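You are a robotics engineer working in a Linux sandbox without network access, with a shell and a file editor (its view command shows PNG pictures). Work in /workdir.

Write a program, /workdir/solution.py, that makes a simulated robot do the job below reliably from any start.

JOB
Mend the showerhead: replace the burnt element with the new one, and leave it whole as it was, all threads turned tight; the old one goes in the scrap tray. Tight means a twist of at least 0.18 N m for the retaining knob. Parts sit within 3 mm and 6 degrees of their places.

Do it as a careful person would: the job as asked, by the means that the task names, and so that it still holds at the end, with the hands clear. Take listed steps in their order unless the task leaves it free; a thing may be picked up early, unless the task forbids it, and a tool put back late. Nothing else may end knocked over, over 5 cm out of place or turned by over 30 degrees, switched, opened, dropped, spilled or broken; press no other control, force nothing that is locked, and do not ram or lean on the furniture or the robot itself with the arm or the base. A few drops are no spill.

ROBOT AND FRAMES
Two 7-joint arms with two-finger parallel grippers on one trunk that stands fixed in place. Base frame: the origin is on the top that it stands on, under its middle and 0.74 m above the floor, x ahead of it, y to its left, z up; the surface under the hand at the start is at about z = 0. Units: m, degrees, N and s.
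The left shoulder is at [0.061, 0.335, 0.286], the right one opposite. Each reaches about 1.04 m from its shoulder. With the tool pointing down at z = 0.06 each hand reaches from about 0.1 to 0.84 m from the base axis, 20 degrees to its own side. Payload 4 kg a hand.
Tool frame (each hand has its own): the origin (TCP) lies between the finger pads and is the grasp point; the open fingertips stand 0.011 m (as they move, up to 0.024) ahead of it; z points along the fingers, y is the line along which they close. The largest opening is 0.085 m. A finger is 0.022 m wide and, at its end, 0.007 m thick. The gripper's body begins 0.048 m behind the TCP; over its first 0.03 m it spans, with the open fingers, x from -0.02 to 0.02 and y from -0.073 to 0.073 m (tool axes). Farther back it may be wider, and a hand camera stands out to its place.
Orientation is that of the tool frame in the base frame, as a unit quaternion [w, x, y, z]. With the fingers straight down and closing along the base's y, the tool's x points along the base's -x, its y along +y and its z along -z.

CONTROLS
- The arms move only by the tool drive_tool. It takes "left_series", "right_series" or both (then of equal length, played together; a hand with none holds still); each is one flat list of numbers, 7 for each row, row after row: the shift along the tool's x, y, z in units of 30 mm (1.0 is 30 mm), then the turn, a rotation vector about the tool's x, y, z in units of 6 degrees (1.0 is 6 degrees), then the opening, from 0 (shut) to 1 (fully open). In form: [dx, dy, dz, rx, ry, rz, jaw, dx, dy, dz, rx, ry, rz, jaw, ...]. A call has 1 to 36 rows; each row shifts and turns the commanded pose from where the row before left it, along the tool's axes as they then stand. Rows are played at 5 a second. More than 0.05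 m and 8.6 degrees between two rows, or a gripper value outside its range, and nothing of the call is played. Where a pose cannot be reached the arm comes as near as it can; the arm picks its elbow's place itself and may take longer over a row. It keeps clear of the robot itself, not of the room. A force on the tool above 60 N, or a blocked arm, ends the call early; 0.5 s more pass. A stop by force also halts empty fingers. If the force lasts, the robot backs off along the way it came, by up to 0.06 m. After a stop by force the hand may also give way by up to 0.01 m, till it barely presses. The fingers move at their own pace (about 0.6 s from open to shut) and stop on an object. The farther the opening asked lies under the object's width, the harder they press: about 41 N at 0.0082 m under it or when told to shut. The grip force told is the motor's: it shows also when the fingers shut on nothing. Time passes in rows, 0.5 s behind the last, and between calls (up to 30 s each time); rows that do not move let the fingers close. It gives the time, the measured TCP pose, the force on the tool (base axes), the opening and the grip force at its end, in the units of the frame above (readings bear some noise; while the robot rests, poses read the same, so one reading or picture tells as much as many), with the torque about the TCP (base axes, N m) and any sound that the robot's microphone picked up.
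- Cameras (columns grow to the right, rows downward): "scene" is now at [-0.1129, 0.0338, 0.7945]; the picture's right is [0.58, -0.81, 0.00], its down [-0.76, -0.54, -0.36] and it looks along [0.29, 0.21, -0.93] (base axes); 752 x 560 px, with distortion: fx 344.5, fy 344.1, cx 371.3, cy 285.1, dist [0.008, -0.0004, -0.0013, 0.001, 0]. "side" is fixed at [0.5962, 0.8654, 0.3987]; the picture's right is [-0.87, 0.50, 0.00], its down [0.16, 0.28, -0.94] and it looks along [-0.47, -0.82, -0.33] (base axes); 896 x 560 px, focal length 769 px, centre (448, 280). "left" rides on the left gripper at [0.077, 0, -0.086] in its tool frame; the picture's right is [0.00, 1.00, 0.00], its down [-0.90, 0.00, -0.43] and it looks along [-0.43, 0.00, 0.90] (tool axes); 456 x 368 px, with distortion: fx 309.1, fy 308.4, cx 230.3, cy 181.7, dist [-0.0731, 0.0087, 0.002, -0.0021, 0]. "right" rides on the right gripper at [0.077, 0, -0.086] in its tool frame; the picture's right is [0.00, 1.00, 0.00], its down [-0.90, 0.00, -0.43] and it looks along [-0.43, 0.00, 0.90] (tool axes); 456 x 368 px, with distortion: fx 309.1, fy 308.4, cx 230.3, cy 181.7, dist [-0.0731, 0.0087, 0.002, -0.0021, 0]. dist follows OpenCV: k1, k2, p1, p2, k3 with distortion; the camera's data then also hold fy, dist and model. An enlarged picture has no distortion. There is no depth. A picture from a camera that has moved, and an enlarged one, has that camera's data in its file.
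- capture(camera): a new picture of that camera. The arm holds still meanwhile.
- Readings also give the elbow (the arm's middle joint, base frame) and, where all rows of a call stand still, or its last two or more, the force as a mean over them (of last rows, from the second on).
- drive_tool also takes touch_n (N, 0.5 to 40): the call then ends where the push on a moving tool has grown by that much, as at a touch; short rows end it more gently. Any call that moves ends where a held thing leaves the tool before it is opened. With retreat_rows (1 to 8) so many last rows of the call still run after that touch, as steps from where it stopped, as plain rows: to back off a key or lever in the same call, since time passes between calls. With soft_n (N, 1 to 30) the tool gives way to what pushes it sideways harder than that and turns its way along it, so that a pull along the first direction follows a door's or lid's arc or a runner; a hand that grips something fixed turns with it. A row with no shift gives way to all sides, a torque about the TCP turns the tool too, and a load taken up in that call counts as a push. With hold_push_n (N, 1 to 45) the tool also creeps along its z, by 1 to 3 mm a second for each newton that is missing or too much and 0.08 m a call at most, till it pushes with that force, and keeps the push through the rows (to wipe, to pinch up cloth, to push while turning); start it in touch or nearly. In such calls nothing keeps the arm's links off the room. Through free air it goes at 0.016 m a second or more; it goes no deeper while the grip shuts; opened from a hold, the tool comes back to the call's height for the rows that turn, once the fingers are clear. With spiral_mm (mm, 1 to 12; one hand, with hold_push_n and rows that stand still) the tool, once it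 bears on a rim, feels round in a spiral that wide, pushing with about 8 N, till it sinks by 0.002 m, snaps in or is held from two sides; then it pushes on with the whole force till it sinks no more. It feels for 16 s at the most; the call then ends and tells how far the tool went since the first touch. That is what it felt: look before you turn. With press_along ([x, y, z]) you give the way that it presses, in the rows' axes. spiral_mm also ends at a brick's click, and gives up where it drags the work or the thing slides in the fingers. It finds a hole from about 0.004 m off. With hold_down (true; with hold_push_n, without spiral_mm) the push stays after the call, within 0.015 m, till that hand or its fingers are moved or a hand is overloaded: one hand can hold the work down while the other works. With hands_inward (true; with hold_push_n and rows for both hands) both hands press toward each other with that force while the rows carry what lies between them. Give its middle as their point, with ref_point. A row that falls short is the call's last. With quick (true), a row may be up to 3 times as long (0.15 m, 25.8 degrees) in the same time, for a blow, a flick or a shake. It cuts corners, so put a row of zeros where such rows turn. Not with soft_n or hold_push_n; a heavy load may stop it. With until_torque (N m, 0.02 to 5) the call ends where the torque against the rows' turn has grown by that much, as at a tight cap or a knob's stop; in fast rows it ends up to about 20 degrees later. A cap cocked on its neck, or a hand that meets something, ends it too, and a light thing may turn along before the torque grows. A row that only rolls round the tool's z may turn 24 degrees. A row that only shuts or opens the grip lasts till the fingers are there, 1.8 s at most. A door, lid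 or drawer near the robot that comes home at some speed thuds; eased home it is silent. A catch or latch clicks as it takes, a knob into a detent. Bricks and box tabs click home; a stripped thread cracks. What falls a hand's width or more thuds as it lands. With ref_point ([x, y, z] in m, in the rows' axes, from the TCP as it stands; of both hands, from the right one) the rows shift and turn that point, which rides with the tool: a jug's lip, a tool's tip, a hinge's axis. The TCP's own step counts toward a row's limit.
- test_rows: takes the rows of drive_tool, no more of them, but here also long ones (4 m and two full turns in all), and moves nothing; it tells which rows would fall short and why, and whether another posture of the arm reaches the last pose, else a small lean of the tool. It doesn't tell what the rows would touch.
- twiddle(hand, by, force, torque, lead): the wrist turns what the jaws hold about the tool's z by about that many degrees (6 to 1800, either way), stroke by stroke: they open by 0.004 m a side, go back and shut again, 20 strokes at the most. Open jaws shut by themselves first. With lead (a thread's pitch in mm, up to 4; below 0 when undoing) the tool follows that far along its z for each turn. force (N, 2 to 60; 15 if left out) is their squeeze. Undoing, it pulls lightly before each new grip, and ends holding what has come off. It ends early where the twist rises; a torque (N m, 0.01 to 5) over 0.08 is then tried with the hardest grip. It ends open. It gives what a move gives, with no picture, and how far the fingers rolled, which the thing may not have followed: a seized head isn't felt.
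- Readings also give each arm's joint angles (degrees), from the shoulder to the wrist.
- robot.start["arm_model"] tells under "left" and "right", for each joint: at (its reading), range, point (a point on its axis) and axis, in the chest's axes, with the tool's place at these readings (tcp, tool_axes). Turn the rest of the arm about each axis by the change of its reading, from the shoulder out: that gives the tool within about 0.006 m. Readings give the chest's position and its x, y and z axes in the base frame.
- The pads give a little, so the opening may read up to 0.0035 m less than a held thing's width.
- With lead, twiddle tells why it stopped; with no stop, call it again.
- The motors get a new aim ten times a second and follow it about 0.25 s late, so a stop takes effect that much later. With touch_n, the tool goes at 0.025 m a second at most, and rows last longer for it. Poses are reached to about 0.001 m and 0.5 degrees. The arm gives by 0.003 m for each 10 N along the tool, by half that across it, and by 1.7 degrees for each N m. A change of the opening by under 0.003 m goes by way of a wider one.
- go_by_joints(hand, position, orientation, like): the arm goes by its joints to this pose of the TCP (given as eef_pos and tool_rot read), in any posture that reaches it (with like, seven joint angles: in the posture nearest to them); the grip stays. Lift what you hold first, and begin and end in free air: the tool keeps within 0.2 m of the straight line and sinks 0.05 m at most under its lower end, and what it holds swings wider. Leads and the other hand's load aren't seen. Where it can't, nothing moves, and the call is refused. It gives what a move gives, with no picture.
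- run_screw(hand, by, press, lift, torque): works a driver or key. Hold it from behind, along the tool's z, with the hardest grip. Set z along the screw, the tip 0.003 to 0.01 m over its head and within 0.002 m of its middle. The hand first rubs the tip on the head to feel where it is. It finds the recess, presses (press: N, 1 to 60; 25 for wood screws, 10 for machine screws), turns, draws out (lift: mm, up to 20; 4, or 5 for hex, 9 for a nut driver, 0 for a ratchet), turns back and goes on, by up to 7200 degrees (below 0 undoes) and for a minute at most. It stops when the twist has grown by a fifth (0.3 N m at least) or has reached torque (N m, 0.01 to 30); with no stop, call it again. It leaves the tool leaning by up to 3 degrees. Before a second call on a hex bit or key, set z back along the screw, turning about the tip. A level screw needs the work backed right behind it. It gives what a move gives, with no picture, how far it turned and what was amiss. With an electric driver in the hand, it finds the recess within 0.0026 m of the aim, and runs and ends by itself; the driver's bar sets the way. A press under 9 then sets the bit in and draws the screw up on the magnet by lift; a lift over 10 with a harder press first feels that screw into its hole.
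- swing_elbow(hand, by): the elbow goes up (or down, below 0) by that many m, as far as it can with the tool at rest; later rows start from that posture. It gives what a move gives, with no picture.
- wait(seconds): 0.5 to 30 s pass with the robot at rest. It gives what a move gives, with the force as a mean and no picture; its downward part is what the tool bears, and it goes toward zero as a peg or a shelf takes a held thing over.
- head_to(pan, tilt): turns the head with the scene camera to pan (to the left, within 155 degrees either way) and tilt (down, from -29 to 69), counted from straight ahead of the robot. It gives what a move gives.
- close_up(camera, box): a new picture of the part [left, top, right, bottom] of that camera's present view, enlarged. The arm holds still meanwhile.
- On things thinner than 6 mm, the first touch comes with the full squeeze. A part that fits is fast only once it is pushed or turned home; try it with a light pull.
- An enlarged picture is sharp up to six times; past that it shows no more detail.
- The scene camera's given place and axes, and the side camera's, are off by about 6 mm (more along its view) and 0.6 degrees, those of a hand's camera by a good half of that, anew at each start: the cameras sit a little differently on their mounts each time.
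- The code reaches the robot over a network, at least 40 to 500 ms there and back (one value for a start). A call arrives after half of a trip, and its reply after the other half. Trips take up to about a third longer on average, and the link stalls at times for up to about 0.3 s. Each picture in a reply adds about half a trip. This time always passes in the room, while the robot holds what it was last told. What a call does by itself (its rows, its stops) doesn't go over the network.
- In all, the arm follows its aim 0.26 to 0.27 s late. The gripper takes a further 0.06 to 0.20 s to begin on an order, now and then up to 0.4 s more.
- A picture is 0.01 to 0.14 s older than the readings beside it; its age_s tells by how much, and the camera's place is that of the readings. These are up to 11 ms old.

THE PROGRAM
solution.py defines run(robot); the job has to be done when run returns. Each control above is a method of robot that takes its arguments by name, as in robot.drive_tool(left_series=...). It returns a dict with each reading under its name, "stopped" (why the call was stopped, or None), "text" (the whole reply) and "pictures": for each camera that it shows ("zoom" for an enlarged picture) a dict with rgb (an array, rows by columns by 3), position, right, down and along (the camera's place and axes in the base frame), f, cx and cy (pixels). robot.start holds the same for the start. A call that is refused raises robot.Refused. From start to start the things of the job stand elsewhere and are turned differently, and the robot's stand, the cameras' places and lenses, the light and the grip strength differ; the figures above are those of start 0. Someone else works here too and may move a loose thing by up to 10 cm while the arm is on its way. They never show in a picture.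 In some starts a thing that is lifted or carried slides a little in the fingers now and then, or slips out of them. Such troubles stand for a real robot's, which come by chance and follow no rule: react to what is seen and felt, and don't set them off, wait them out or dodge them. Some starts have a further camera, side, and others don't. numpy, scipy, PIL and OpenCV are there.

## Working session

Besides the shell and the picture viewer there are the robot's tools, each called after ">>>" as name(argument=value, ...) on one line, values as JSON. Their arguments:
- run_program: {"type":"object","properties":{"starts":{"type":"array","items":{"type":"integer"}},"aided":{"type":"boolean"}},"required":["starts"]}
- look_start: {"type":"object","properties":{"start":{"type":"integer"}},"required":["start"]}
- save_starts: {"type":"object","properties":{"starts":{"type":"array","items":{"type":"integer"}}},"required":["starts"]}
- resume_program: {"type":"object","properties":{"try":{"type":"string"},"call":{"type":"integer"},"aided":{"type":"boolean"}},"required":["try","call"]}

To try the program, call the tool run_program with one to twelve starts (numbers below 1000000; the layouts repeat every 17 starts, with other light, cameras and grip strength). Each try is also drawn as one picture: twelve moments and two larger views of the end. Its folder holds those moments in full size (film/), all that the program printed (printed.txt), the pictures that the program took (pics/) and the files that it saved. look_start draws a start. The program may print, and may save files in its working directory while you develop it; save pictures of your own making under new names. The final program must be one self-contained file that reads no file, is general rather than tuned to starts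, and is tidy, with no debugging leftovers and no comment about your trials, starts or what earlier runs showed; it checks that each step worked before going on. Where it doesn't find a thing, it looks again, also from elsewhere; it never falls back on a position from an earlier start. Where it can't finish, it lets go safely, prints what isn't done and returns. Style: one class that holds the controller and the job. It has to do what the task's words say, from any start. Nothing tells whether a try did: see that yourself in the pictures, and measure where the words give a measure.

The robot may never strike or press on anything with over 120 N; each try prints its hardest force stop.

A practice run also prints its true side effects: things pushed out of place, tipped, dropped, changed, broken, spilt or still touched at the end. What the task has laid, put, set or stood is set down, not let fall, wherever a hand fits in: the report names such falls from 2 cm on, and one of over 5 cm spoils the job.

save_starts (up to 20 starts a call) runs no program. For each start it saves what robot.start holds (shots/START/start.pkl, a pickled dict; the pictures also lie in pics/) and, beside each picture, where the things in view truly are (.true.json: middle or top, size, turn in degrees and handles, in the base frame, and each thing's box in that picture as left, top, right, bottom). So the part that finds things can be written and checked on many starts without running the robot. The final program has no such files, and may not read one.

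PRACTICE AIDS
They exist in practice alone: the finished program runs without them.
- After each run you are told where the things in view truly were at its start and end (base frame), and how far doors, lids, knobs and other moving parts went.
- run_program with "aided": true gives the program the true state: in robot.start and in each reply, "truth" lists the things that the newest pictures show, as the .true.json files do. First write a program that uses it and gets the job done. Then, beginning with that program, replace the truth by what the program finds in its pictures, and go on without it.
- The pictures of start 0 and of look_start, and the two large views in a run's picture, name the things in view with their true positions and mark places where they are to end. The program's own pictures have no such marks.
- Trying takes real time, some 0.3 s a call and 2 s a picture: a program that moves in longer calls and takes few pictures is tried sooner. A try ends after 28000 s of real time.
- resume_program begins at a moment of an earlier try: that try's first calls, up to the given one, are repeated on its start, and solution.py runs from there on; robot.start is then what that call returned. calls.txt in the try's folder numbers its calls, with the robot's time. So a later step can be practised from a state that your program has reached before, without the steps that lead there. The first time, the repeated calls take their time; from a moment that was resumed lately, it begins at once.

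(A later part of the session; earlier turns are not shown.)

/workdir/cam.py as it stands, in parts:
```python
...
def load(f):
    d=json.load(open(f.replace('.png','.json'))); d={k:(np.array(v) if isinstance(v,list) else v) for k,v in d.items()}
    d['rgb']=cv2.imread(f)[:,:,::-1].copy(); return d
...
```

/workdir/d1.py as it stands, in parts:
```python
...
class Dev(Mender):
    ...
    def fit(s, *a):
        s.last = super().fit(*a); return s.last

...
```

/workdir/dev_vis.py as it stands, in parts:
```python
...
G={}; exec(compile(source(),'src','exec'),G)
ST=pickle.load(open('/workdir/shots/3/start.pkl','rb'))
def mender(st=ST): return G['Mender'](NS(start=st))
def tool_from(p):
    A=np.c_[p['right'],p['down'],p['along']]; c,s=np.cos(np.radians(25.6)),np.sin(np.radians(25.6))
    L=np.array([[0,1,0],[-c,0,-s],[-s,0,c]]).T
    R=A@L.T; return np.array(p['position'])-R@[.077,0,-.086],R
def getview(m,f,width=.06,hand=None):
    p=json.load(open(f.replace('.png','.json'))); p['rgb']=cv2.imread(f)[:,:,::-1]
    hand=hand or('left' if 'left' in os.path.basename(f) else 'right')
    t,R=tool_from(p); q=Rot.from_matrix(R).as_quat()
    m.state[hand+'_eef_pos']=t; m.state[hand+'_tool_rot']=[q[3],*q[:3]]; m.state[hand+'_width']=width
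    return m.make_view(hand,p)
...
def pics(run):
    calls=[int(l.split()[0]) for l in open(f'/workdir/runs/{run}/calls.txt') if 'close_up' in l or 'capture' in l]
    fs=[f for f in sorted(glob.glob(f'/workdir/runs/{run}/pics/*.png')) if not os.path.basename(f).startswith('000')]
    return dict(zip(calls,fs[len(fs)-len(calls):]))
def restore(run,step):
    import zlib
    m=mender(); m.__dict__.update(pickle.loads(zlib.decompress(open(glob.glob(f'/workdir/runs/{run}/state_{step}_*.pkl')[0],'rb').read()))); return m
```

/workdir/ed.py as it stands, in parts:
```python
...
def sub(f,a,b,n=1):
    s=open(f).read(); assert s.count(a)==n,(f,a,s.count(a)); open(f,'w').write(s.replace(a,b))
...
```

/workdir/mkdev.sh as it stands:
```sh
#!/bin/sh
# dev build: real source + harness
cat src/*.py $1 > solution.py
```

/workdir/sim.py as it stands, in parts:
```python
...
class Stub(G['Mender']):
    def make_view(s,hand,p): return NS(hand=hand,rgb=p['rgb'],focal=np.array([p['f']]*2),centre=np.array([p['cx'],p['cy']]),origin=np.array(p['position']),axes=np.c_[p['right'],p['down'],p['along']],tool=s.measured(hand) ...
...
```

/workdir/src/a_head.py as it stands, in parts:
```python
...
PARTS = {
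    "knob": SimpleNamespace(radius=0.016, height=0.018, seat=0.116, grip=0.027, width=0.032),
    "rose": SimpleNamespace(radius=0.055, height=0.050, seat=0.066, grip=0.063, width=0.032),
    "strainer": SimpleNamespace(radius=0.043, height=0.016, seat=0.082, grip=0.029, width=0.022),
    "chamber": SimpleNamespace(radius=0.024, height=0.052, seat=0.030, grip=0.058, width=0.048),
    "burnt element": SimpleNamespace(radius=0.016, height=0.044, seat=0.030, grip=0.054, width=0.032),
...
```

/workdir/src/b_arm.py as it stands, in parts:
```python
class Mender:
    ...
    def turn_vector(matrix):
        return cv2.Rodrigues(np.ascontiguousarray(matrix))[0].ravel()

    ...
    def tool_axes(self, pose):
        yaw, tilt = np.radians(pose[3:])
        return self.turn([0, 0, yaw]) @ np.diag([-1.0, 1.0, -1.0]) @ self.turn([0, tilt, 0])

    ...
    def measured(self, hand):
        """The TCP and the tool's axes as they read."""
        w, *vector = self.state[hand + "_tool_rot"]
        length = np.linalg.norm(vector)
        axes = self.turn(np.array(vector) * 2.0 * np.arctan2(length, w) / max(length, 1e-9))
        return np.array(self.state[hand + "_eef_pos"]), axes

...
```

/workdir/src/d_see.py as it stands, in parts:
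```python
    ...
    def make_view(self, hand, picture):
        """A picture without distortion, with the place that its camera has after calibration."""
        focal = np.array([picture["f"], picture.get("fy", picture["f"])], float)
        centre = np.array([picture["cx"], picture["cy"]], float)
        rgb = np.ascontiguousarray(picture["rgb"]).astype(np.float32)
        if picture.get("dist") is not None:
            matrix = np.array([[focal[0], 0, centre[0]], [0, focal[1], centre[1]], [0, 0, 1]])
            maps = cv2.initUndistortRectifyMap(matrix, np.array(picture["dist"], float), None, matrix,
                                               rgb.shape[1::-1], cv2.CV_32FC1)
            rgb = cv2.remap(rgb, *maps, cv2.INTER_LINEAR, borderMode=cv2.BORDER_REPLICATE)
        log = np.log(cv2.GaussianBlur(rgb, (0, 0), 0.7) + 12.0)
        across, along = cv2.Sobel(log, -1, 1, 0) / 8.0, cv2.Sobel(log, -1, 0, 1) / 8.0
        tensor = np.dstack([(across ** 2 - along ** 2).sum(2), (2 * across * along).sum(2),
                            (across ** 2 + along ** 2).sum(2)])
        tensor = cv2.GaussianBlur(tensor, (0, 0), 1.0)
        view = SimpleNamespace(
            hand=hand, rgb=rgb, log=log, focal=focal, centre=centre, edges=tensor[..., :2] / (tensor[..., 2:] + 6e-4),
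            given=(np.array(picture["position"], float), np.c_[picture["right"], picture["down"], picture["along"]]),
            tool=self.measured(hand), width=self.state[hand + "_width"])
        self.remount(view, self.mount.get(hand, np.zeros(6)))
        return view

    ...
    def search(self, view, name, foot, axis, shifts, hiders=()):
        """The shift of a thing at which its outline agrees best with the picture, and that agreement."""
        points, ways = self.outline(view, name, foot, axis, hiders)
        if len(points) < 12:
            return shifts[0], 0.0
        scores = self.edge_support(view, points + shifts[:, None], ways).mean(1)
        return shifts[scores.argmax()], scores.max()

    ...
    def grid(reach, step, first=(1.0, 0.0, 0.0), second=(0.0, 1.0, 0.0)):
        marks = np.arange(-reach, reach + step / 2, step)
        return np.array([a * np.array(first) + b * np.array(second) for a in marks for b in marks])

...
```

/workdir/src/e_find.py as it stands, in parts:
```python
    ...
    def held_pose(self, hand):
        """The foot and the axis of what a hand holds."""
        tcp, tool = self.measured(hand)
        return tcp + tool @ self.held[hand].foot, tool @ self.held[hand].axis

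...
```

View /workdir/v/a.png

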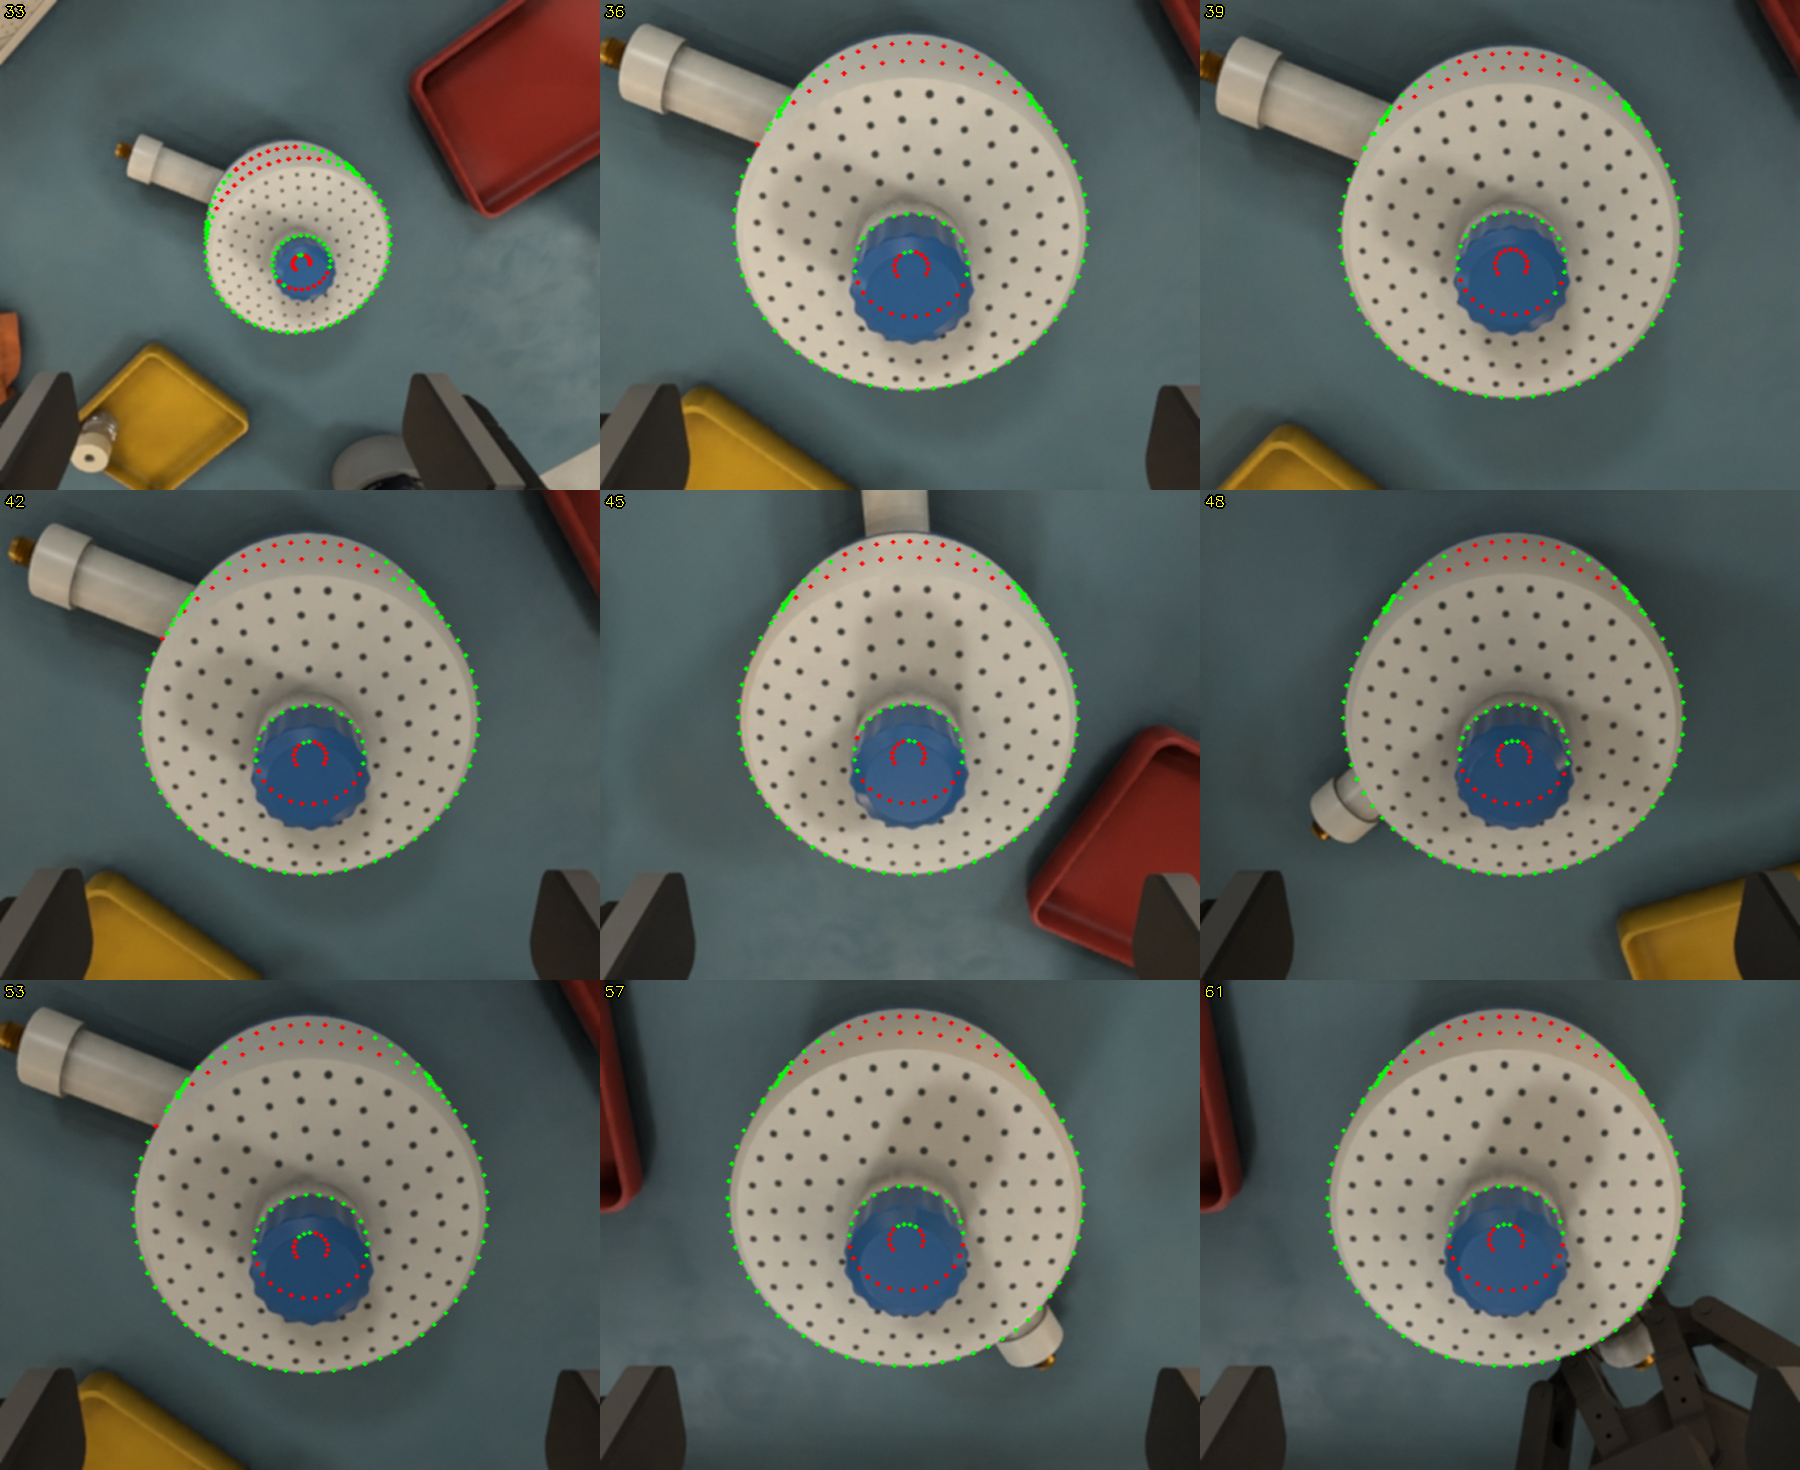

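```bash
cd /workdir && for d in runs/024_* runs/026_* runs/028_*; do python - $d <<'E'
import sys,re
d=sys.argv[1]
L=open(d+'/log.txt').read().split('\n')
ys=[float(re.search(r'\[(.*?)\]',l).group(1).split()[1]) for l in L if ' held ' in l]
no=[l.split()[3] for l in L if 'NOHELD' in l]
mt=[l.split('mount')[1].strip() for l in L if ' mount ' in l]
print(d[5:],' '.join(f'{y:.1f}' for y in ys),no,mt)
E
done
```

```text
024_start81 -0.4 -0.4 -0.4 -0.7 -0.6 -0.7 0.2 -0.3 0.2 -0.1 -0.2 [] ['right 4 [-0.5  2.1 -0.2  8.1 -7.8 -1.6]']
024_start83 -0.4 -0.7 -1.2 -0.5 -0.3 -0.2 -0.5 -0.5 -0.2 -0.4 0.1 0.1 -0.0 [] ['right 4 [-2.9  3.   3.1  1.8 -1.9  0.4]']
024_start84 0.1 0.1 0.7 0.6 0.3 -0.0 0.4 0.5 0.8 0.8 -0.1 [] ['right 4 [ 3.7  0.9 -6.5 -6.7 -5.1 -1.9]']
024_start85 0.3 0.1 0.1 0.1 0.6 0.5 0.5 0.5 0.6 0.3 0.5 0.7 0.4 0.5 0.1 0.6 0.6 0.2 0.3 0.6 0.3 0.3 [] ['right 4 [ 2.9  1.7 -3.3  9.6  4.  -2.1]', 'left 4 [-3.1 -2.   5.6 -2.2 -3.8 -2.8]']
024_start86 0.7 0.5 1.1 1.4 0.6 0.3 [] ['right 4 [ 4.3 -0.4  0.5 -1.6 -4.6 -2.5]']
024_start87 -0.4 -0.5 -0.4 -0.2 0.0 -0.5 0.1 -0.2 -0.2 0.2 [] ['right 4 [-1.1  1.2  1.6 -4.2  9.8 -3.2]']
024_start88 -0.1 -0.3 0.3 0.2 -0.1 0.2 0.0 0.1 0.3 0.6 0.2 [] ['right 4 [ 1.2 -0.2  2.3 -3.4 -2.8  1.8]']
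024_start89 -0.2 0.4 -0.6 0.3 -0.2 -0.5 -0.1 0.1 -0.0 0.6 [] ['right 4 [ 4.   2.1 -2.9  1.  -2.9  2.8]']
024_start90 -0.1 -0.2 -0.0 0.2 0.1 -0.5 0.1 -0.7 -0.2 -0.5 -0.1 -0.2 -0.5 -0.2 -0.5 0.1 -0.1 -0.3 -0.9 -0.3 0.1 -0.3 [] ['right 4 [-0.9  2.4 -1.5 -2.   2.4  0.9]', 'left 4 [ 2.9 -0.4 -2.3 -3.9 -3.3  2.8]']
024_start91 -1.1 -1.2 -1.3 -0.9 -0.8 [] ['left 4 [ 0.   1.3  5.6 -0.8  4.4 -9.5]']
024_start92 1.3 0.5 0.1 0.4 0.7 0.8 1.1 0.8 1.0 0.8 [] ['right 4 [-0.7  1.9 -2.4 -1.  -9.2 -4.1]']
026_start100 -0.5 -0.5 -0.5 -0.3 -0.3 0.3 0.4 0.6 0.0 0.6 0.0 [] ['right 4 [ 0.  -2.3  4.9 -0.4 -0.2  0.6]']
026_start85 -0.3 -0.6 -0.9 -0.6 -0.5 0.8 -0.3 0.4 -0.2 -0.1 -0.7 [] ['right 4 [ 1.4  1.1 -3.3  7.  10.3  3.7]', 'left 4 [-3.8 -3.1  4.9 -7.2 -1.4 -4. ]']
026_start86 0.2 0.1 0.5 0.1 -0.1 -0.5 0.4 0.0 0.3 0.2 [] ['right 4 [ 2.4  0.7  0.3  3.9  5.  -3.2]']
026_start90 -0.6 -0.7 -0.8 -0.8 -0.1 -0.6 -0.2 -0.2 -0.4 -0.6 -0.8 [] ['right 4 [-1.   2.2 -1.5 -2.6  1.1  3.2]', 'left 4 [ 3.  -1.6 -2.6 -8.2 -2.9 -2.4]']
026_start91 -1.2 -1.0 -0.9 -0.7 -0.9 -0.7 -1.3 -1.2 -1.2 -1.6 -0.8 [] ['left 4 [ 1.5  0.5  5.6 -5.1 -3.9  6.3]']
026_start93 -0.1 -0.0 -0.1 -0.2 -0.1 0.3 0.1 -0.1 0.2 0.2 [] ['right 4 [ 2.6 -0.6 -2.9 -0.3 -6.8  0. ]']
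026_start94 -0.6 -0.7 -0.6 -0.9 -0.3 0.2 0.4 -0.1 0.3 0.1 [] ['right 4 [ 0.2  1.8  1.7 -1.   5.7  0.8]']
026_start95 0.5 0.5 -0.0 0.9 0.8 0.5 0.7 0.1 0.0 0.2 [] ['right 4 [ -2.1   1.2 -11.7   0.5  -6.1  -3.5]']
026_start97 -0.2 -0.9 -0.7 -0.9 -0.4 -0.3 -0.5 -0.2 -0.2 -0.6 [] ['left 4 [ 2.6  1.4  6.6  0.1  3.5 -2.1]']
026_start98 -0.6 -0.7 -0.7 -0.8 -0.6 [] ['right 4 [-1.5 -2.2 -6.4 -3.8 -0.8  5.5]']
026_start99 -0.0 -0.4 -0.1 -0.3 -0.4 -1.1 -0.2 -0.2 -0.1 -0.6 [] ['right 4 [-0.5 -1.2  7.  -8.8  1.8  9.5]']
028_start101 -0.7 -0.5 -0.8 -0.5 0.4 -0.2 -0.1 -0.4 -0.1 -0.1 -0.2 -0.3 [] ['right 4 [ 0.1  0.1  6.2 -1.1  7.4 -3.8]']
028_start102 -0.7 -1.0 -0.8 -0.7 -0.9 0.9 0.0 -0.4 -0.2 -0.4 -0.9 -0.1 [] ['right 4 [ 1.7 -1.5 -2.5 -7.  -3.1  4. ]', 'left 4 [ 2.3  0.4  3.6 -0.6  8.2  5.7]']
028_start103 0.1 -0.2 -0.1 0.2 0.1 -0.2 0.1 0.2 0.2 0.2 [] ['right 4 [-0.6 -0.6 -1.2 -2.   2.7 -8.8]']
028_start104 0.1 -0.2 -0.2 0.7 0.0 0.2 0.2 0.6 0.7 0.0 [] ['right 4 [-4.3  2.7 -3.4 -0.4 -4.4 -0.9]']
028_start105 -0.6 -1.2 -0.6 -0.5 -1.0 -0.6 -0.5 -0.7 -0.0 -0.6 [] ['right 4 [-1.1 -1.2 -8.5  0.8 -4.   0.4]']
028_start106 -2.2 -0.6 -1.0 -2.0 -1.9 -2.1 -1.9 -1.9 -2.1 -1.0 -1.7 -1.7 -0.4 ['knob', 'strainer', 'chamber', 'new'] ['left 4 [-2.1  1.9  0.5  5.  -0.8  5.1]']
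028_start107 -0.6 -0.8 -0.7 -0.7 -0.6 -1.0 -0.3 -0.3 -0.1 -0.2 -0.6 -0.5 [] ['right 4 [ 0.9  0.1 -4.4  0.6  0.5 -1.1]', 'left 4 [-4.   1.8 -3.8  6.3  1.7  1.3]']
028_start108 1.9 1.7 0.9 1.2 -0.6 1.0 1.6 0.7 1.9 1.5 1.8 ['chamber', 'strainer'] ['left 4 [-0.7  1.  -3.2  5.7 -1.5  1.4]']
028_start109 -1.1 -0.7 -0.6 0.3 -0.6 -1.0 -0.6 -0.2 -0.5 -0.4 [] ['right 4 [-0.3 -0.1 -1.   0.9  7.8 -0.4]']
028_start110 -0.6 -0.8 -0.8 -1.2 -1.0 -0.7 -0.5 -0.7 -0.6 -0.2 [] ['right 4 [-1.9 -0.1  0.4  0.7  8.1 -4.8]']
028_start111 -0.5 -0.5 -0.3 -0.3 -0.2 0.3 -0.1 0.0 0.4 0.1 [] ['right 4 [ 0.4  0.1 -5.5  3.1 -5.4 -3.8]']
028_start98 -0.7 -0.9 -0.7 -0.4 -0.1 0.1 -0.4 0.2 -0.2 0.1 -0.2 [] ['right 4 [-1.9 -3.1 -6.5 -7.2  1.4 -3.4]']Traceback (most recent call last):
  File "<stdin>", line 4, in <module>
AttributeError: 'NoneType' object has no attribute 'group'
Traceback (most recent call last):
  File "<stdin>", line 4, in <module>
AttributeError: 'NoneType' object has no attribute 'group'
```

```bash
cd /workdir && cat > t33.py <<'E'
from dev_vis import *
import re,sys
UP=np.array([0,0,1.]); PARTS=G['PARTS']
def helds(run):
    P=pics(run); L=open(f'runs/{run}/log.txt').read().split('\n'); mount={}; hand=None; out=[]
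    for l in L:
        w=l.split()
        if len(w)>3 and w[2]=='mount' and '[' in l: mount[w[3]]=np.array(re.search(r'\[(.*?)\]',l).group(1).split(),float)/1000
        if len(w)>3 and w[2]=='grasp':
            hand=w[3]; br=re.findall(r'\[(.*?)\]',l); tilt=float(br[0].split()[1]); foot=np.array(br[1].split(),float)/1000; width=float(l.split(']')[2].split()[0])
        if len(w)>3 and w[2] in('held','NOHELD'):
            name=' '.join(l.split('[')[0].split()[3:]); old=np.array(re.search(r'\[(.*?)\]',l).group(1).split(),float)
            out.append(NS(call=int(w[0]),pic=P[int(w[0])],hand=hand,name=name,foot=foot,tilt=tilt,width=width,mount=dict(mount),old=old,oldtilt=float(l.split(']')[1].split()[0]),ok=w[2]=='held'))
    return out
def setup(m,h):
    m.mount=h.mount; v=getview(m,h.pic,h.width,h.hand)
    m.held[h.hand]=NS(name=h.name,foot=h.foot.copy(),axis=m.tool_axes(np.array([0,0,0,0,h.tilt])).T@UP)
    m.close_up=lambda *a:v
    return v
if __name__=='__main__':
  for run in sys.argv[1:]:
    m=mender(); s=''
    for h in helds(run):
        v=setup(m,h); foot,axis=m.held_pose(h.hand); tcp,tool=m.measured(h.hand)
        sh=np.vstack([m.grid(.012,.001,tool[:,0],tool[:,2])+y*tool[:,1] for y in np.arange(-.004,.0041,.001)])
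        shift,_=m.search(v,h.name,foot,axis,sh)
        f=m.fit(v,h.name,foot+shift,axis,np.c_[(tool*.005).T,np.zeros((3,3))])
        d=tool.T@(f.foot-tcp)*1000
        s+=f' {h.hand[0]}{h.name[:2]} {d[1]:.1f}({f.score:.1f})'
    print(run[4:],s)
E
python t33.py $(cd runs; ls -d 028_* 026_start91 024_start92 024_start86 024_start91)
```

```text
start86  rkn 0.6(0.8) rro 0.4(0.7) rst 0.4(0.8) rch 0.5(0.9) rbu 0.5(0.8) rne 0.5(0.9)
start91  lkn -0.1(0.7) lro -0.0(0.7) lst -0.1(0.6) lch 0.2(0.8) lbu 0.0(0.8)
start92  rkn 0.5(0.8) rro 0.3(0.8) rst 0.3(0.7) rch 0.5(0.9) rbu 0.4(0.7) rne 0.4(0.9) rch 0.4(0.9) rst 0.4(0.9) rro 0.3(0.8) rkn 0.6(0.8)
start91  lkn 0.2(0.7) lro 0.1(0.7) lst 0.1(0.7) lch 0.2(0.8) lbu -0.1(0.8) lne 0.2(0.8) lne 0.1(0.8) lch 0.1(0.8) lst 0.0(0.7) lro 0.0(0.7) lkn 0.1(0.7)
start101  rkn -0.1(0.8) rro -0.1(0.8) rst -0.1(0.7) rch -0.1(0.8) rbu -0.1(0.8) rne -0.0(0.8) rne -0.1(0.8) rne -0.1(0.8) rch 0.0(0.8) rst -0.1(0.7) rro -0.1(0.7) rkn -0.0(0.9)
start102  rkn -0.3(0.7) rro -0.3(0.8) rst -0.3(0.8) rch -0.1(0.9) rbu -0.1(0.7) lne 0.1(0.9) rne -0.2(0.8) rch -0.2(0.8) rst -0.3(0.8) rro -0.3(0.8) rro -0.3(0.8) rkn -0.3(0.7)
start103  rkn 0.1(0.7) rro 0.1(0.8) rst 0.0(0.7) rch 0.4(0.9) rbu 0.2(0.9) rne 0.2(0.8) rch 0.3(0.9) rst 0.2(0.8) rro 0.1(0.8) rkn 0.4(0.8)
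start104  rkn -0.1(0.8) rro -0.2(0.7) rst -0.2(0.7) rch -0.1(0.8) rbu 0.1(0.9) rne -0.1(0.9) rch -0.1(0.9) rst -0.2(0.9) rro -0.2(0.8) rkn -0.2(0.8)
start105  rkn -0.1(0.8) rro -0.2(0.8) rst -0.2(0.7) rch -0.0(0.9) rbu -0.3(0.8) rne -0.1(0.7) rch -0.3(0.8) rst -0.2(0.7) rro -0.2(0.7) rkn -0.2(0.7)
start106  lkn -0.3(0.7) lro -0.2(0.7) lst -0.2(0.6) lch -0.4(0.8) lbu -0.1(0.8) lne -0.2(0.8) lne -0.2(0.8) lne -0.3(0.7) lne -0.3(0.6) lne -0.3(0.6) lne -0.3(0.6) lne -0.2(0.6) lch -0.2(0.8) lst -0.2(0.7) lro -0.2(0.8) lro -0.3(0.8) lkn -0.3(0.7)
start107  rkn -0.1(0.7) rro -0.1(0.8) rst -0.0(0.8) rch -0.2(0.9) rbu 0.0(0.9) lne -0.5(0.9) rne -0.0(0.9) rne -0.0(0.9) rch 0.0(0.9) rst -0.0(0.8) rro -0.1(0.7) rkn -0.0(0.8)
start108  lkn -0.3(0.7) lro -0.2(0.7) lst -0.4(0.6) lch -0.0(0.8) lbu -0.1(0.8) lne -0.2(0.8) lne -0.2(0.8) lch -0.2(0.8) lst -0.1(0.7) lst -0.2(0.7) lst -0.1(0.7) lro -0.3(0.8) lkn -0.2(0.7)
start109  rkn -0.1(0.8) rro -0.1(0.7) rst -0.1(0.7) rch 0.0(0.9) rbu -0.0(0.8) rne 0.0(0.8) rch 0.0(0.9) rst -0.1(0.8) rro -0.1(0.8) rkn -0.1(0.7)
start110  rkn -0.0(0.8) rro -0.1(0.8) rst -0.1(0.8) rch -0.2(0.9) rbu -0.0(0.9) rne -0.0(0.9) rch 0.0(0.9) rst -0.1(0.8) rro -0.1(0.8) rkn -0.1(0.7)
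start111  rkn 0.1(0.8) rro 0.1(0.8) rst 0.1(0.8) rch 0.1(0.9) rbu 0.2(0.9) rne 0.1(0.9) rch 0.0(0.9) rst 0.1(0.8) rro 0.1(0.8) rkn 0.1(0.9)
start98  rkn -0.1(0.8) rro -0.2(0.8) rst -0.2(0.8) rch -0.0(0.9) rbu -0.0(0.9) rne -0.1(0.9) rne -0.1(0.8) rch 0.0(0.9) rst -0.1(0.7) rro -0.1(0.7) rkn -0.1(0.8)
```

```bash
cd /workdir && cat > t34.py <<'E'
from dev_vis import *
import sys
for run in sys.argv[1:]:
    P=pics(run); s=''
    for step in (1,6,7,8,9,10):
        fs=glob.glob(f'runs/{run}/state_{step}_*.pkl')
        if not fs: continue
        n=int(fs[0].split('_')[-1][:-4]); m=restore(run,step)
        if step==1: s+=' lens '+str([m.lenses[h].origin.round(4)*1000 for h in G['HANDS']])
        if n in P and m.worker:
            p=json.load(open(P[n].replace('.png','.json'))); t,R=tool_from(p); tcp,tool=m.measured(m.worker)
            s+=f' {m.worker[0]}{(tool.T@(t-tcp)*1000).round(1)}'
    print(run[4:],s.replace('array',''))
E
python t34.py $(cd runs; ls -d 028_* 026_start91 024_start92); cat runs/028_start106/pics/250_zoom.json; head -5 runs/028_start106/calls.txt
```

```text
start92  lens [([ 76.1,  -2. , -85.8]), ([ 76.7,  -0.2, -85.4])] r[0.2 0.2 1. ] r[0.  0.4 0.9] r[-0.2  0.4  0.7] r[-0.1  0.2  1.1] r[-0.1  0.3  1. ]
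start91  lens [([ 74.9,   0.2, -85.6]), ([ 76.6,   0.2, -84.9])] l[ 0.9 -1.5  0.7] l[ 0.9 -1.2  0.3] l[ 0.6 -1.3  0.6] l[ 0.9 -1.2  0.5] l[ 1.3 -1.3  0.4]
start101  lens [([ 78.1,  -0.5, -85.9]), ([ 76.9,  -0.2, -85.4])] r[0.  0.  0.8] r[-0.2 -0.1  1. ] r[-0.4 -0.4  1. ] r[-0.4 -0.3  1. ] r[-0.6 -0.4  1.1]
start102  lens [([ 78.5,  -0.4, -86. ]), ([ 77.3,  -0.3, -84.9])] r[-0.2 -0.3  1.2] r[-0.2 -0.4  1.1] r[-0.7 -0.5  1.4] r[-0.1 -0.1  1.1] r[ 0.  -0.1  1. ]
start103  lens [([ 76.2,  -1.7, -86.2]), ([ 76.6,  -0.4, -85.5])] r[ 0.4 -0.1  0.3] r[-0.2  0.1  0.9] r[-0.3 -0.   1.1] r[-0.2  0.   1.1] r[-0.3  0.4  0.8]
start104  lens [([ 75.8,  -1.5, -86.3]), ([ 76.5,  -0.5, -85.2])] r[0.5 0.3 0.9] r[0.  0.5 1.3] r[-0.3  0.6  1.3] r[-0.2  0.4  1.1] r[-0.1  0.4  1.2]
start105  lens [([ 77.8,   1.1, -85.9]), ([ 77.2,   0.5, -85.3])] r[ 0.1 -0.3  0.8] r[ 0.1 -0.1  1.1] r[0.3 0.  0.8] r[ 0.2 -0.2  1.1] r[ 0.2 -0.4  1.3]
start106  lens [([ 76. ,   1.1, -86. ]), ([ 76.5,   0.2, -85.4])] l[-0.5 -1.5  0.1] l[-0.4 -1.6  0.5] l[-0.  -1.9  0.3] l[-0.7 -1.6  0.4] l[-0.3 -2.   0. ]
start107  lens [([ 77.8,   0.8, -86. ]), ([ 76.7,   0.1, -85.4])] r[ 0.  -0.3  0.8] r[-0.1 -0.3  0.7] r[-0.  -0.3  1. ] r[ 0.  -0.4  0.7] r[-0.2 -0.2  1. ]
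start108  lens [([ 77.9,  -1.6, -86.1]), ([ 77.2,  -0.2, -85.1])] l[0.1 1.9 0.3] l[-0.2  1.6  0.4] l[-0.3  1.8  0.6] l[-0.4  2.1  0.4] l[-0.6  1.8  0.1]
start109  lens [([ 77. ,   1.6, -86.2]), ([ 76.6,   0.4, -85. ])] r[ 0.4 -0.7  0.6] r[ 0.  -0.5  1. ] r[ 0.5 -0.3  1.1] r[ 0.1 -0.7  0.9] r[ 0.9 -0.5  0.9]
start110  lens [([ 77.4,   1.7, -85.5]), ([ 76.8,   0.3, -85. ])] r[-0.4 -0.6  1. ] r[-0.1 -0.6  1.2] r[ 0.4 -0.3  1.2] r[-0.  -0.4  1.3] r[-0.  -0.5  1.2]
start111  lens [([ 78.2,   0. , -86. ]), ([ 77.2,   0.2, -84.9])] r[0.2 0.  1.1] r[-0.2 -0.2  0.9] r[-0.1 -0.   1. ] r[-0.1 -0.1  0.6] r[ 0.1 -0.3  1.4]
start98  lens [([ 78.9,   0.7, -85.2]), ([ 77.2,   0.2, -85.2])] r[-0.2 -0.2  0.9] r[-0.1 -0.4  1. ] r[ 0.  -0.1  0.9] r[-0.  -0.2  1. ] r[ 0.  -0.1  0.9]
{"position": [0.341, -0.1475, 0.2945], "right": [-0.6858, -0.7279, -0.0043], "down": [-0.6565, 0.616, 0.4354], "along": [-0.3143, 0.3014, -0.9002], "f": 613.7, "cx": 229.8, "cy": 269.3, "age_s": 0.029}1 0.9 s drive_tool
2 1.8 s drive_tool
3 9.8 s go_by_joints
4 10.6 s drive_tool
5 18.6 s go_by_joints
```

```bash
cd /workdir && cat > t34.py <<'E'
from dev_vis import *
import sys
c,s_=np.cos(np.radians(25.6)),np.sin(np.radians(25.6)); L=np.array([[0,1,0],[-c,0,-s_],[-s_,0,c]]).T
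for run in sys.argv[1:]:
    P=pics(run); print(run)
    for step in (0,1,6,7,10):
        fs=glob.glob(f'runs/{run}/state_{step}_*.pkl')
        if not fs: continue
        n=int(fs[0].split('_')[-1][:-4]); m=restore(run,step)
        items=[]
        if step==0:
            for h in G['HANDS']:
                tcp,tool=m.measured(h); items.append((h,tcp+tool@m.lenses[h].origin,tool@m.lenses[h].axes))
        elif n in P:
            p=json.load(open(P[n].replace('.png','.json')))
            h=min(G['HANDS'],key=lambda h:np.linalg.norm(m.measured(h)[0]-p['position']))
            items.append((h,np.array(p['position']),np.c_[p['right'],p['down'],p['along']]))
        for h,o,A in items:
            tcp,tool=m.measured(h)
            print('  ',step,h[0],round(m.aim[h][3]),'d base',((o-tcp-tool@[.077,0,-.086])*1000).round(1),'rot base',(m.turn_vector(A@(tool@L).T)*1000).round(1))
E
python t34.py 028_start106 028_start108 028_start109 026_start91 024_start91 028_start110; grep -m4 "see rose" runs/028_start108/log.txt; grep "see rose" runs/028_start108/log.txt | sed -n 5,9p
```

```text
028_start106
   0 l 0 d base [1.  1.1 0. ] rot base [ 1.3  0.9 -1.2]
   0 r 0 d base [ 0.5  0.2 -0.6] rot base [ 1.8  0.8 -0.5]
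   1 r 180 d base [ 0.1  0.3 -0.8] rot base [ 2.3 -2.1 -0.1]
   6 l 124 d base [ 0.7  1.2 -0. ] rot base [ 0.5 -2.9 -0.5]
   7 l 137 d base [ 0.7  1.3 -0.5] rot base [ 1.5 -0.6 -0.4]
   10 l 137 d base [0.9 1.5 0. ] rot base [ 1.8 -2.8 -0.1]
028_start108
   0 l 0 d base [-0.9 -1.6  0.1] rot base [0.8 3.  2.7]
   0 r 0 d base [-0.2 -0.2 -0.9] rot base [0.2 2.3 1.7]
   1 r 180 d base [-0.6  0.1 -1.1] rot base [-1.7 -1.3  1. ]
   6 l 126 d base [-1.4 -1.  -0.2] rot base [-1.1 -0.8  2. ]
   7 l 140 d base [-1.2 -0.8 -0.3] rot base [-1.3 -1.1  2.8]
   10 l 140 d base [-1.7 -0.8  0.1] rot base [-1.1 -2.5  2.2]
028_start109
   0 l 0 d base [0.  1.6 0.2] rot base [ 1.3  2.3 -0.5]
   0 r 0 d base [ 0.4  0.4 -1. ] rot base [ 1.2  2.7 -0.8]
   1 r 180 d base [ 0.2  0.5 -0.9] rot base [ 0.8  0.4 -1.1]
   6 r 196 d base [ 0.1  0.5 -0.7] rot base [ 2.7  0.8 -0.4]
   7 r 216 d base [-0.4  0.2 -0.8] rot base [ 2.6 -1.3 -0.7]
   10 r 216 d base [ 0.4  0.6 -0.8] rot base [ 2.6 -0.9 -2. ]
026_start91
   0 l 0 d base [ 2.1  0.2 -0.4] rot base [-1.6  0.7  0.7]
   0 r 0 d base [ 0.4  0.2 -1.1] rot base [-1.7  1.   0.5]
   1 r 180 d base [ 0.8  0.  -0.8] rot base [-2.3 -1.  -0.3]
   6 l 126 d base [ 1.6  0.4 -0.3] rot base [-3.  -2.6  0.9]
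   7 l 126 d base [ 1.4  0.1 -0.2] rot base [-0.7 -1.3  0.1]
   10 l 126 d base [ 1.5 -0.1 -0.1] rot base [-1.9 -3.9  0.1]
024_start91
   0 l 0 d base [ 2.1  0.2 -0.4] rot base [-1.6  0.7  0.7]
   0 r 0 d base [ 0.4  0.2 -1.1] rot base [-1.7  1.   0.5]
   1 r 180 d base [ 0.7  0.1 -0.8] rot base [-1.4 -1.6  0.5]
   6 l 126 d base [ 1.6  0.5 -0.2] rot base [-2.7 -1.6  0.6]
028_start110
   0 l 0 d base [-0.4  1.7 -0.5] rot base [-0.   2.6 -1.1]
   0 r 0 d base [ 0.2  0.3 -1. ] rot base [-0.1  2.7 -1.2]
   1 r 180 d base [-0.3  0.2 -0.8] rot base [ 0.9 -0.2 -1.9]
   6 r 181 d base [-0.5  0.7 -1. ] rot base [-0.6 -1.3  0.1]
   7 r 229 d base [-0.5  0.3 -1.2] rot base [ 0.2 -1.  -1.1]
   10 r 229 d base [-0.5  0.1 -1. ] rot base [ 1.2 -1.9 -1.2]
 28   37.8  see rose [149.5   6.4  73.8] moved [-2.7 -2.8  7.8] 0.75 92 
 28   37.8  see rose [145.    7.9  62.9] moved [-2.   0.9 -3.1] 0.73 118 
 33   65.1  see rose [145.4   6.1  63.6] moved [-4.1 -0.3 -2.4] 0.81 107 
 36   68.2  see rose [145.3   6.3  63.5] moved [-0.2  0.2 -2.5] 0.79 110 
 53   92.5  see rose [147.    5.5  66.1] moved [ 1.7 -0.7  0.1] 0.77 110 
 57  101.6  see rose [147.1   5.4  66.1] moved [ 0.1 -0.1  0.1] 0.76 109 
 61  107.0  see rose [147.    4.9  66.1] moved [-0.  -0.5  0.1] 0.78 110 
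113  267.5  see rose [147.1   4.5  66.2] moved [ 0.1 -0.4  0.2] 0.81 135 
273  525.1  see rose [ 356.4 -126.1   -0.1] moved [ 0.3 -0.3 -0.1] 0.96 141 
```

```bash
cd /workdir && cat ed.py && python - <<'E'
from ed import *
sub(D,'''        """A picture without distortion, with the place that its camera has after calibration."""
''','''        """A picture without distortion. Its camera's place follows from the tool's reading and the calibration."""
        lens, (tcp, tool) = self.lenses[hand], self.measured(hand)
''')
sub(D,'''            given=(np.array(picture["position"], float), np.c_[picture["right"], picture["down"], picture["along"]]),
            tool=self.measured(hand), width=self.state[hand + "_width"])''','''            given=(tcp + tool @ lens.origin, tool @ lens.axes), tool=(tcp, tool), width=self.state[hand + "_width"])''')
E
for s in 104 101 107; do echo == $s; grep -B7 -A12 TROUBLE runs/028_start$s/log.txt | cut -c1-220; done; grep -h -B2 -A3 NOREACH runs/028_*/log.txt | cut -c1-200 | head -40
```

```text
A,B,C,D,E,F,Gh,H=['src/'+x for x in('a_head.py','b_arm.py','c_plan.py','d_see.py','e_find.py','f_look.py','g_handle.py','h_job.py')]
def sub(f,a,b,n=1):
    s=open(f).read(); assert s.count(a)==n,(f,a,s.count(a)); open(f,'w').write(s.replace(a,b))
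def method(f,name,new):
    import re
    s=open(f).read(); m=re.search(r'(    @staticmethod\n)?    def '+name+r'\(.*?(?=\n\n    (def |@|# ---)|\n\n\ndef |\n?\Z)',s,re.S); assert m,name
    open(f,'w').write(s[:m.start()]+new.strip('\n')+s[m.end():] if new else s[:m.start()-2]+s[m.end():])
== 104
194  419.3 HEARD ['heard: snap']
194  419.3  lower [ 226.5 -118.3   84.5] [210.9  -0. ] 2.4 [0.0, 0.1, 0.1]
196  422.4  letgo new element [ 226.4 -118.3   32.3]
199  424.7  see body [ 226.  -119.    -0.1] moved [-0.6 -0.5 -0.1] 0.94 172 
200  424.7  onrod new element 0.86 72 [ 0.1 -0.   0.2] 
200  424.7 STEP 7 put on the chamber right
203  428.1  see chamber [315.1  64.8  -0. ] moved [ 0.1  0.6 -0. ] 0.91 90 
205  433.6 TROUBLE the fingers met something on the way down to the chamber
209  438.4  NOSEE chamber [298.4  48.5   0.7] moved [-16.5 -15.7   0.7] 0.13 90 
210  438.4  find chamber [331.8  12.5  -0.6] 0.88 91
213  441.9  see chamber [331.9  12.6   0.1] moved [ 0.1  0.1 -1.9] 0.91 90 
216  449.0  grasp right chamber [232.1   0. ] [-0.2 -0.  58.1] 0.0475 [0.6, 0.6, 0.7]
220  453.6  see body [ 226.2 -118.8    0. ] moved [0.2 0.2 0. ] 0.88 116 
221  453.6  held chamber [ 0.1  0.2 58. ] 0.0 
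223  464.4  lower [ 226.  -118.6   88. ] [210.9   0. ] 0.1 [-0.9, 0.1, 0.0]
224  465.7  letgo chamber [ 226.2 -119.1   30.1]
227  467.9  see body [ 226.1 -119.    -0.1] moved [-0.1 -0.2 -0.1] 0.94 168 
228  467.9  onrod chamber 0.93 85 [-0.1 -0.6 -0. ] 
228  467.9 STEP 8 put on the strainer right
231  472.8  see strainer [ 535.9 -530.5    0. ] moved [ 0.2 -0.6  0. ] 0.97 93 
== 101
240  463.2  held chamber [ 1.3 -0.1 59.1] -0.0 
242  473.4  lower [163.9 188.5  89.1] [236.9  -0. ] -0.5 [-0.2, 0.2, 0.0]
243  474.7  letgo chamber [165.7 190.3  29.6]
246  476.7  see body [164.6 190.   -0.2] moved [ 0.1  0.3 -0.2] 0.9 168 
247  476.7  onrod chamber 0.92 83 [ 0.4  0.1 -0.2] 
247  476.7 STEP 8 put on the strainer right
250  479.1  see strainer [189.3  60.3   0. ] moved [ 0.1 -0.2  0. ] 0.97 93 
254  486.9 TROUBLE the fingers missed the strainer
258  492.4  NOSEE strainer [201.3  46.6   1. ] moved [ 12.1 -13.9   1. ] 0.06 93 
259  492.4  find strainer [112.5  37.6  -1. ] 0.89 87
262  495.2  see strainer [113.3  37.4  -0.1] moved [ 0.8 -0.1 -2.1] 0.96 93 
265  501.9  grasp right strainer [231.6   0. ] [-0.7  0.  28.8] 0.0219 [0.3, 0.0, 0.6]
269  505.8  see body [164.6 189.8  -0.1] moved [ 0.  -0.2 -0.1] 0.91 116 
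270  505.8  held strainer [-1.2 -0.1 29.4] -0.0 
272  513.8  lower [165.3 190.8 111.4] [236.9  -0. ] -0.6 [0.0, 0.9, -0.2]
273  515.2  letgo strainer [164.9 189.5  81.4]
276  517.1  see body [164.4 189.8   0.1] moved [-0.2 -0.   0.1] 0.88 138 
277  517.1  onrod strainer 0.83 87 [ 0.3  0.  -0.3] 
277  517.1 STEP 9 put on the rose right
280  520.0  see rose [354.8  24.6   0.1] moved [-0.1 -0.2  0.1] 0.95 141 
== 107
283  560.2  held strainer [ 0.3 -0.2 29.3] -0.0 
285  568.5  lower [116.6 174.  111.3] [213.6  -0. ] -0.1 [-0.2, 0.7, 0.6]
286  569.9  letgo strainer [117.1 174.4  81.9]
289  571.9  see body [116.8 174.5  -0.1] moved [-0.   0.2 -0.1] 0.92 138 
290  571.9  onrod strainer 0.87 85 [-0.   0.4 -0.4] 
290  571.9 STEP 9 put on the rose right
293  575.6  see rose [361.3 221.7   0.2] moved [1.  0.4 0.2] 0.94 142 
297  584.4 TROUBLE the fingers missed the rose
301  589.5  NOSEE rose [349.8 206.3  -1.3] moved [-10.6 -15.   -1.3] 0.01 145 
302  589.5  find rose [347.9 148.4  -0.6] 0.88 137
305  594.5  see rose [348.  148.2   0.2] moved [ 0.1 -0.3 -1.8] 0.94 142 
308  602.3  grasp right rose [221.4   0. ] [-0.4  0.  63.6] 0.0316 [-1.1, 0.1, 0.6]
312  607.4  see body [116.7 174.5   0.1] moved [-0.1  0.   0.1] 0.9 86 
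313  607.4  held rose [-0.4 -0.6 63.8] -0.0 
315  617.6  lower [117.3 174.1 129.8] [213.6  -0. ] -0.1 [1.0, 0.3, 0.9]
316  619.0  letgo rose [117.1 174.7  65.9]
319  621.1  see rose [117.  174.4  65.9] moved [ 0.3 -0.  -0.1] 0.8 136 
320  621.1  onrod rose 0.8 137 [ 0.   0.  -0.2] 
320  621.1 STEP 10 screw the knob tight right
323  624.8  see knob [260.6 226.6   1.4] moved [1.  0.9 1.4] 0.78 73 
```

```bash
cd /workdir && python - <<'E'
from dev_vis import *
m=mender(); p=ST['pictures']['left']; v=m.make_view('left',p); print(v.origin,p['position'],v.axes,p['right'])
E
./mkdev.sh d1.py
```

```text
[0.3071 0.4547 0.4168] [0.3071 0.4547 0.4168] [[ 0.0014  0.9028  0.4302]
 [ 1.     -0.0008 -0.0016]
 [-0.0011  0.4302 -0.9028]] [ 0.0014  1.     -0.0011]
```

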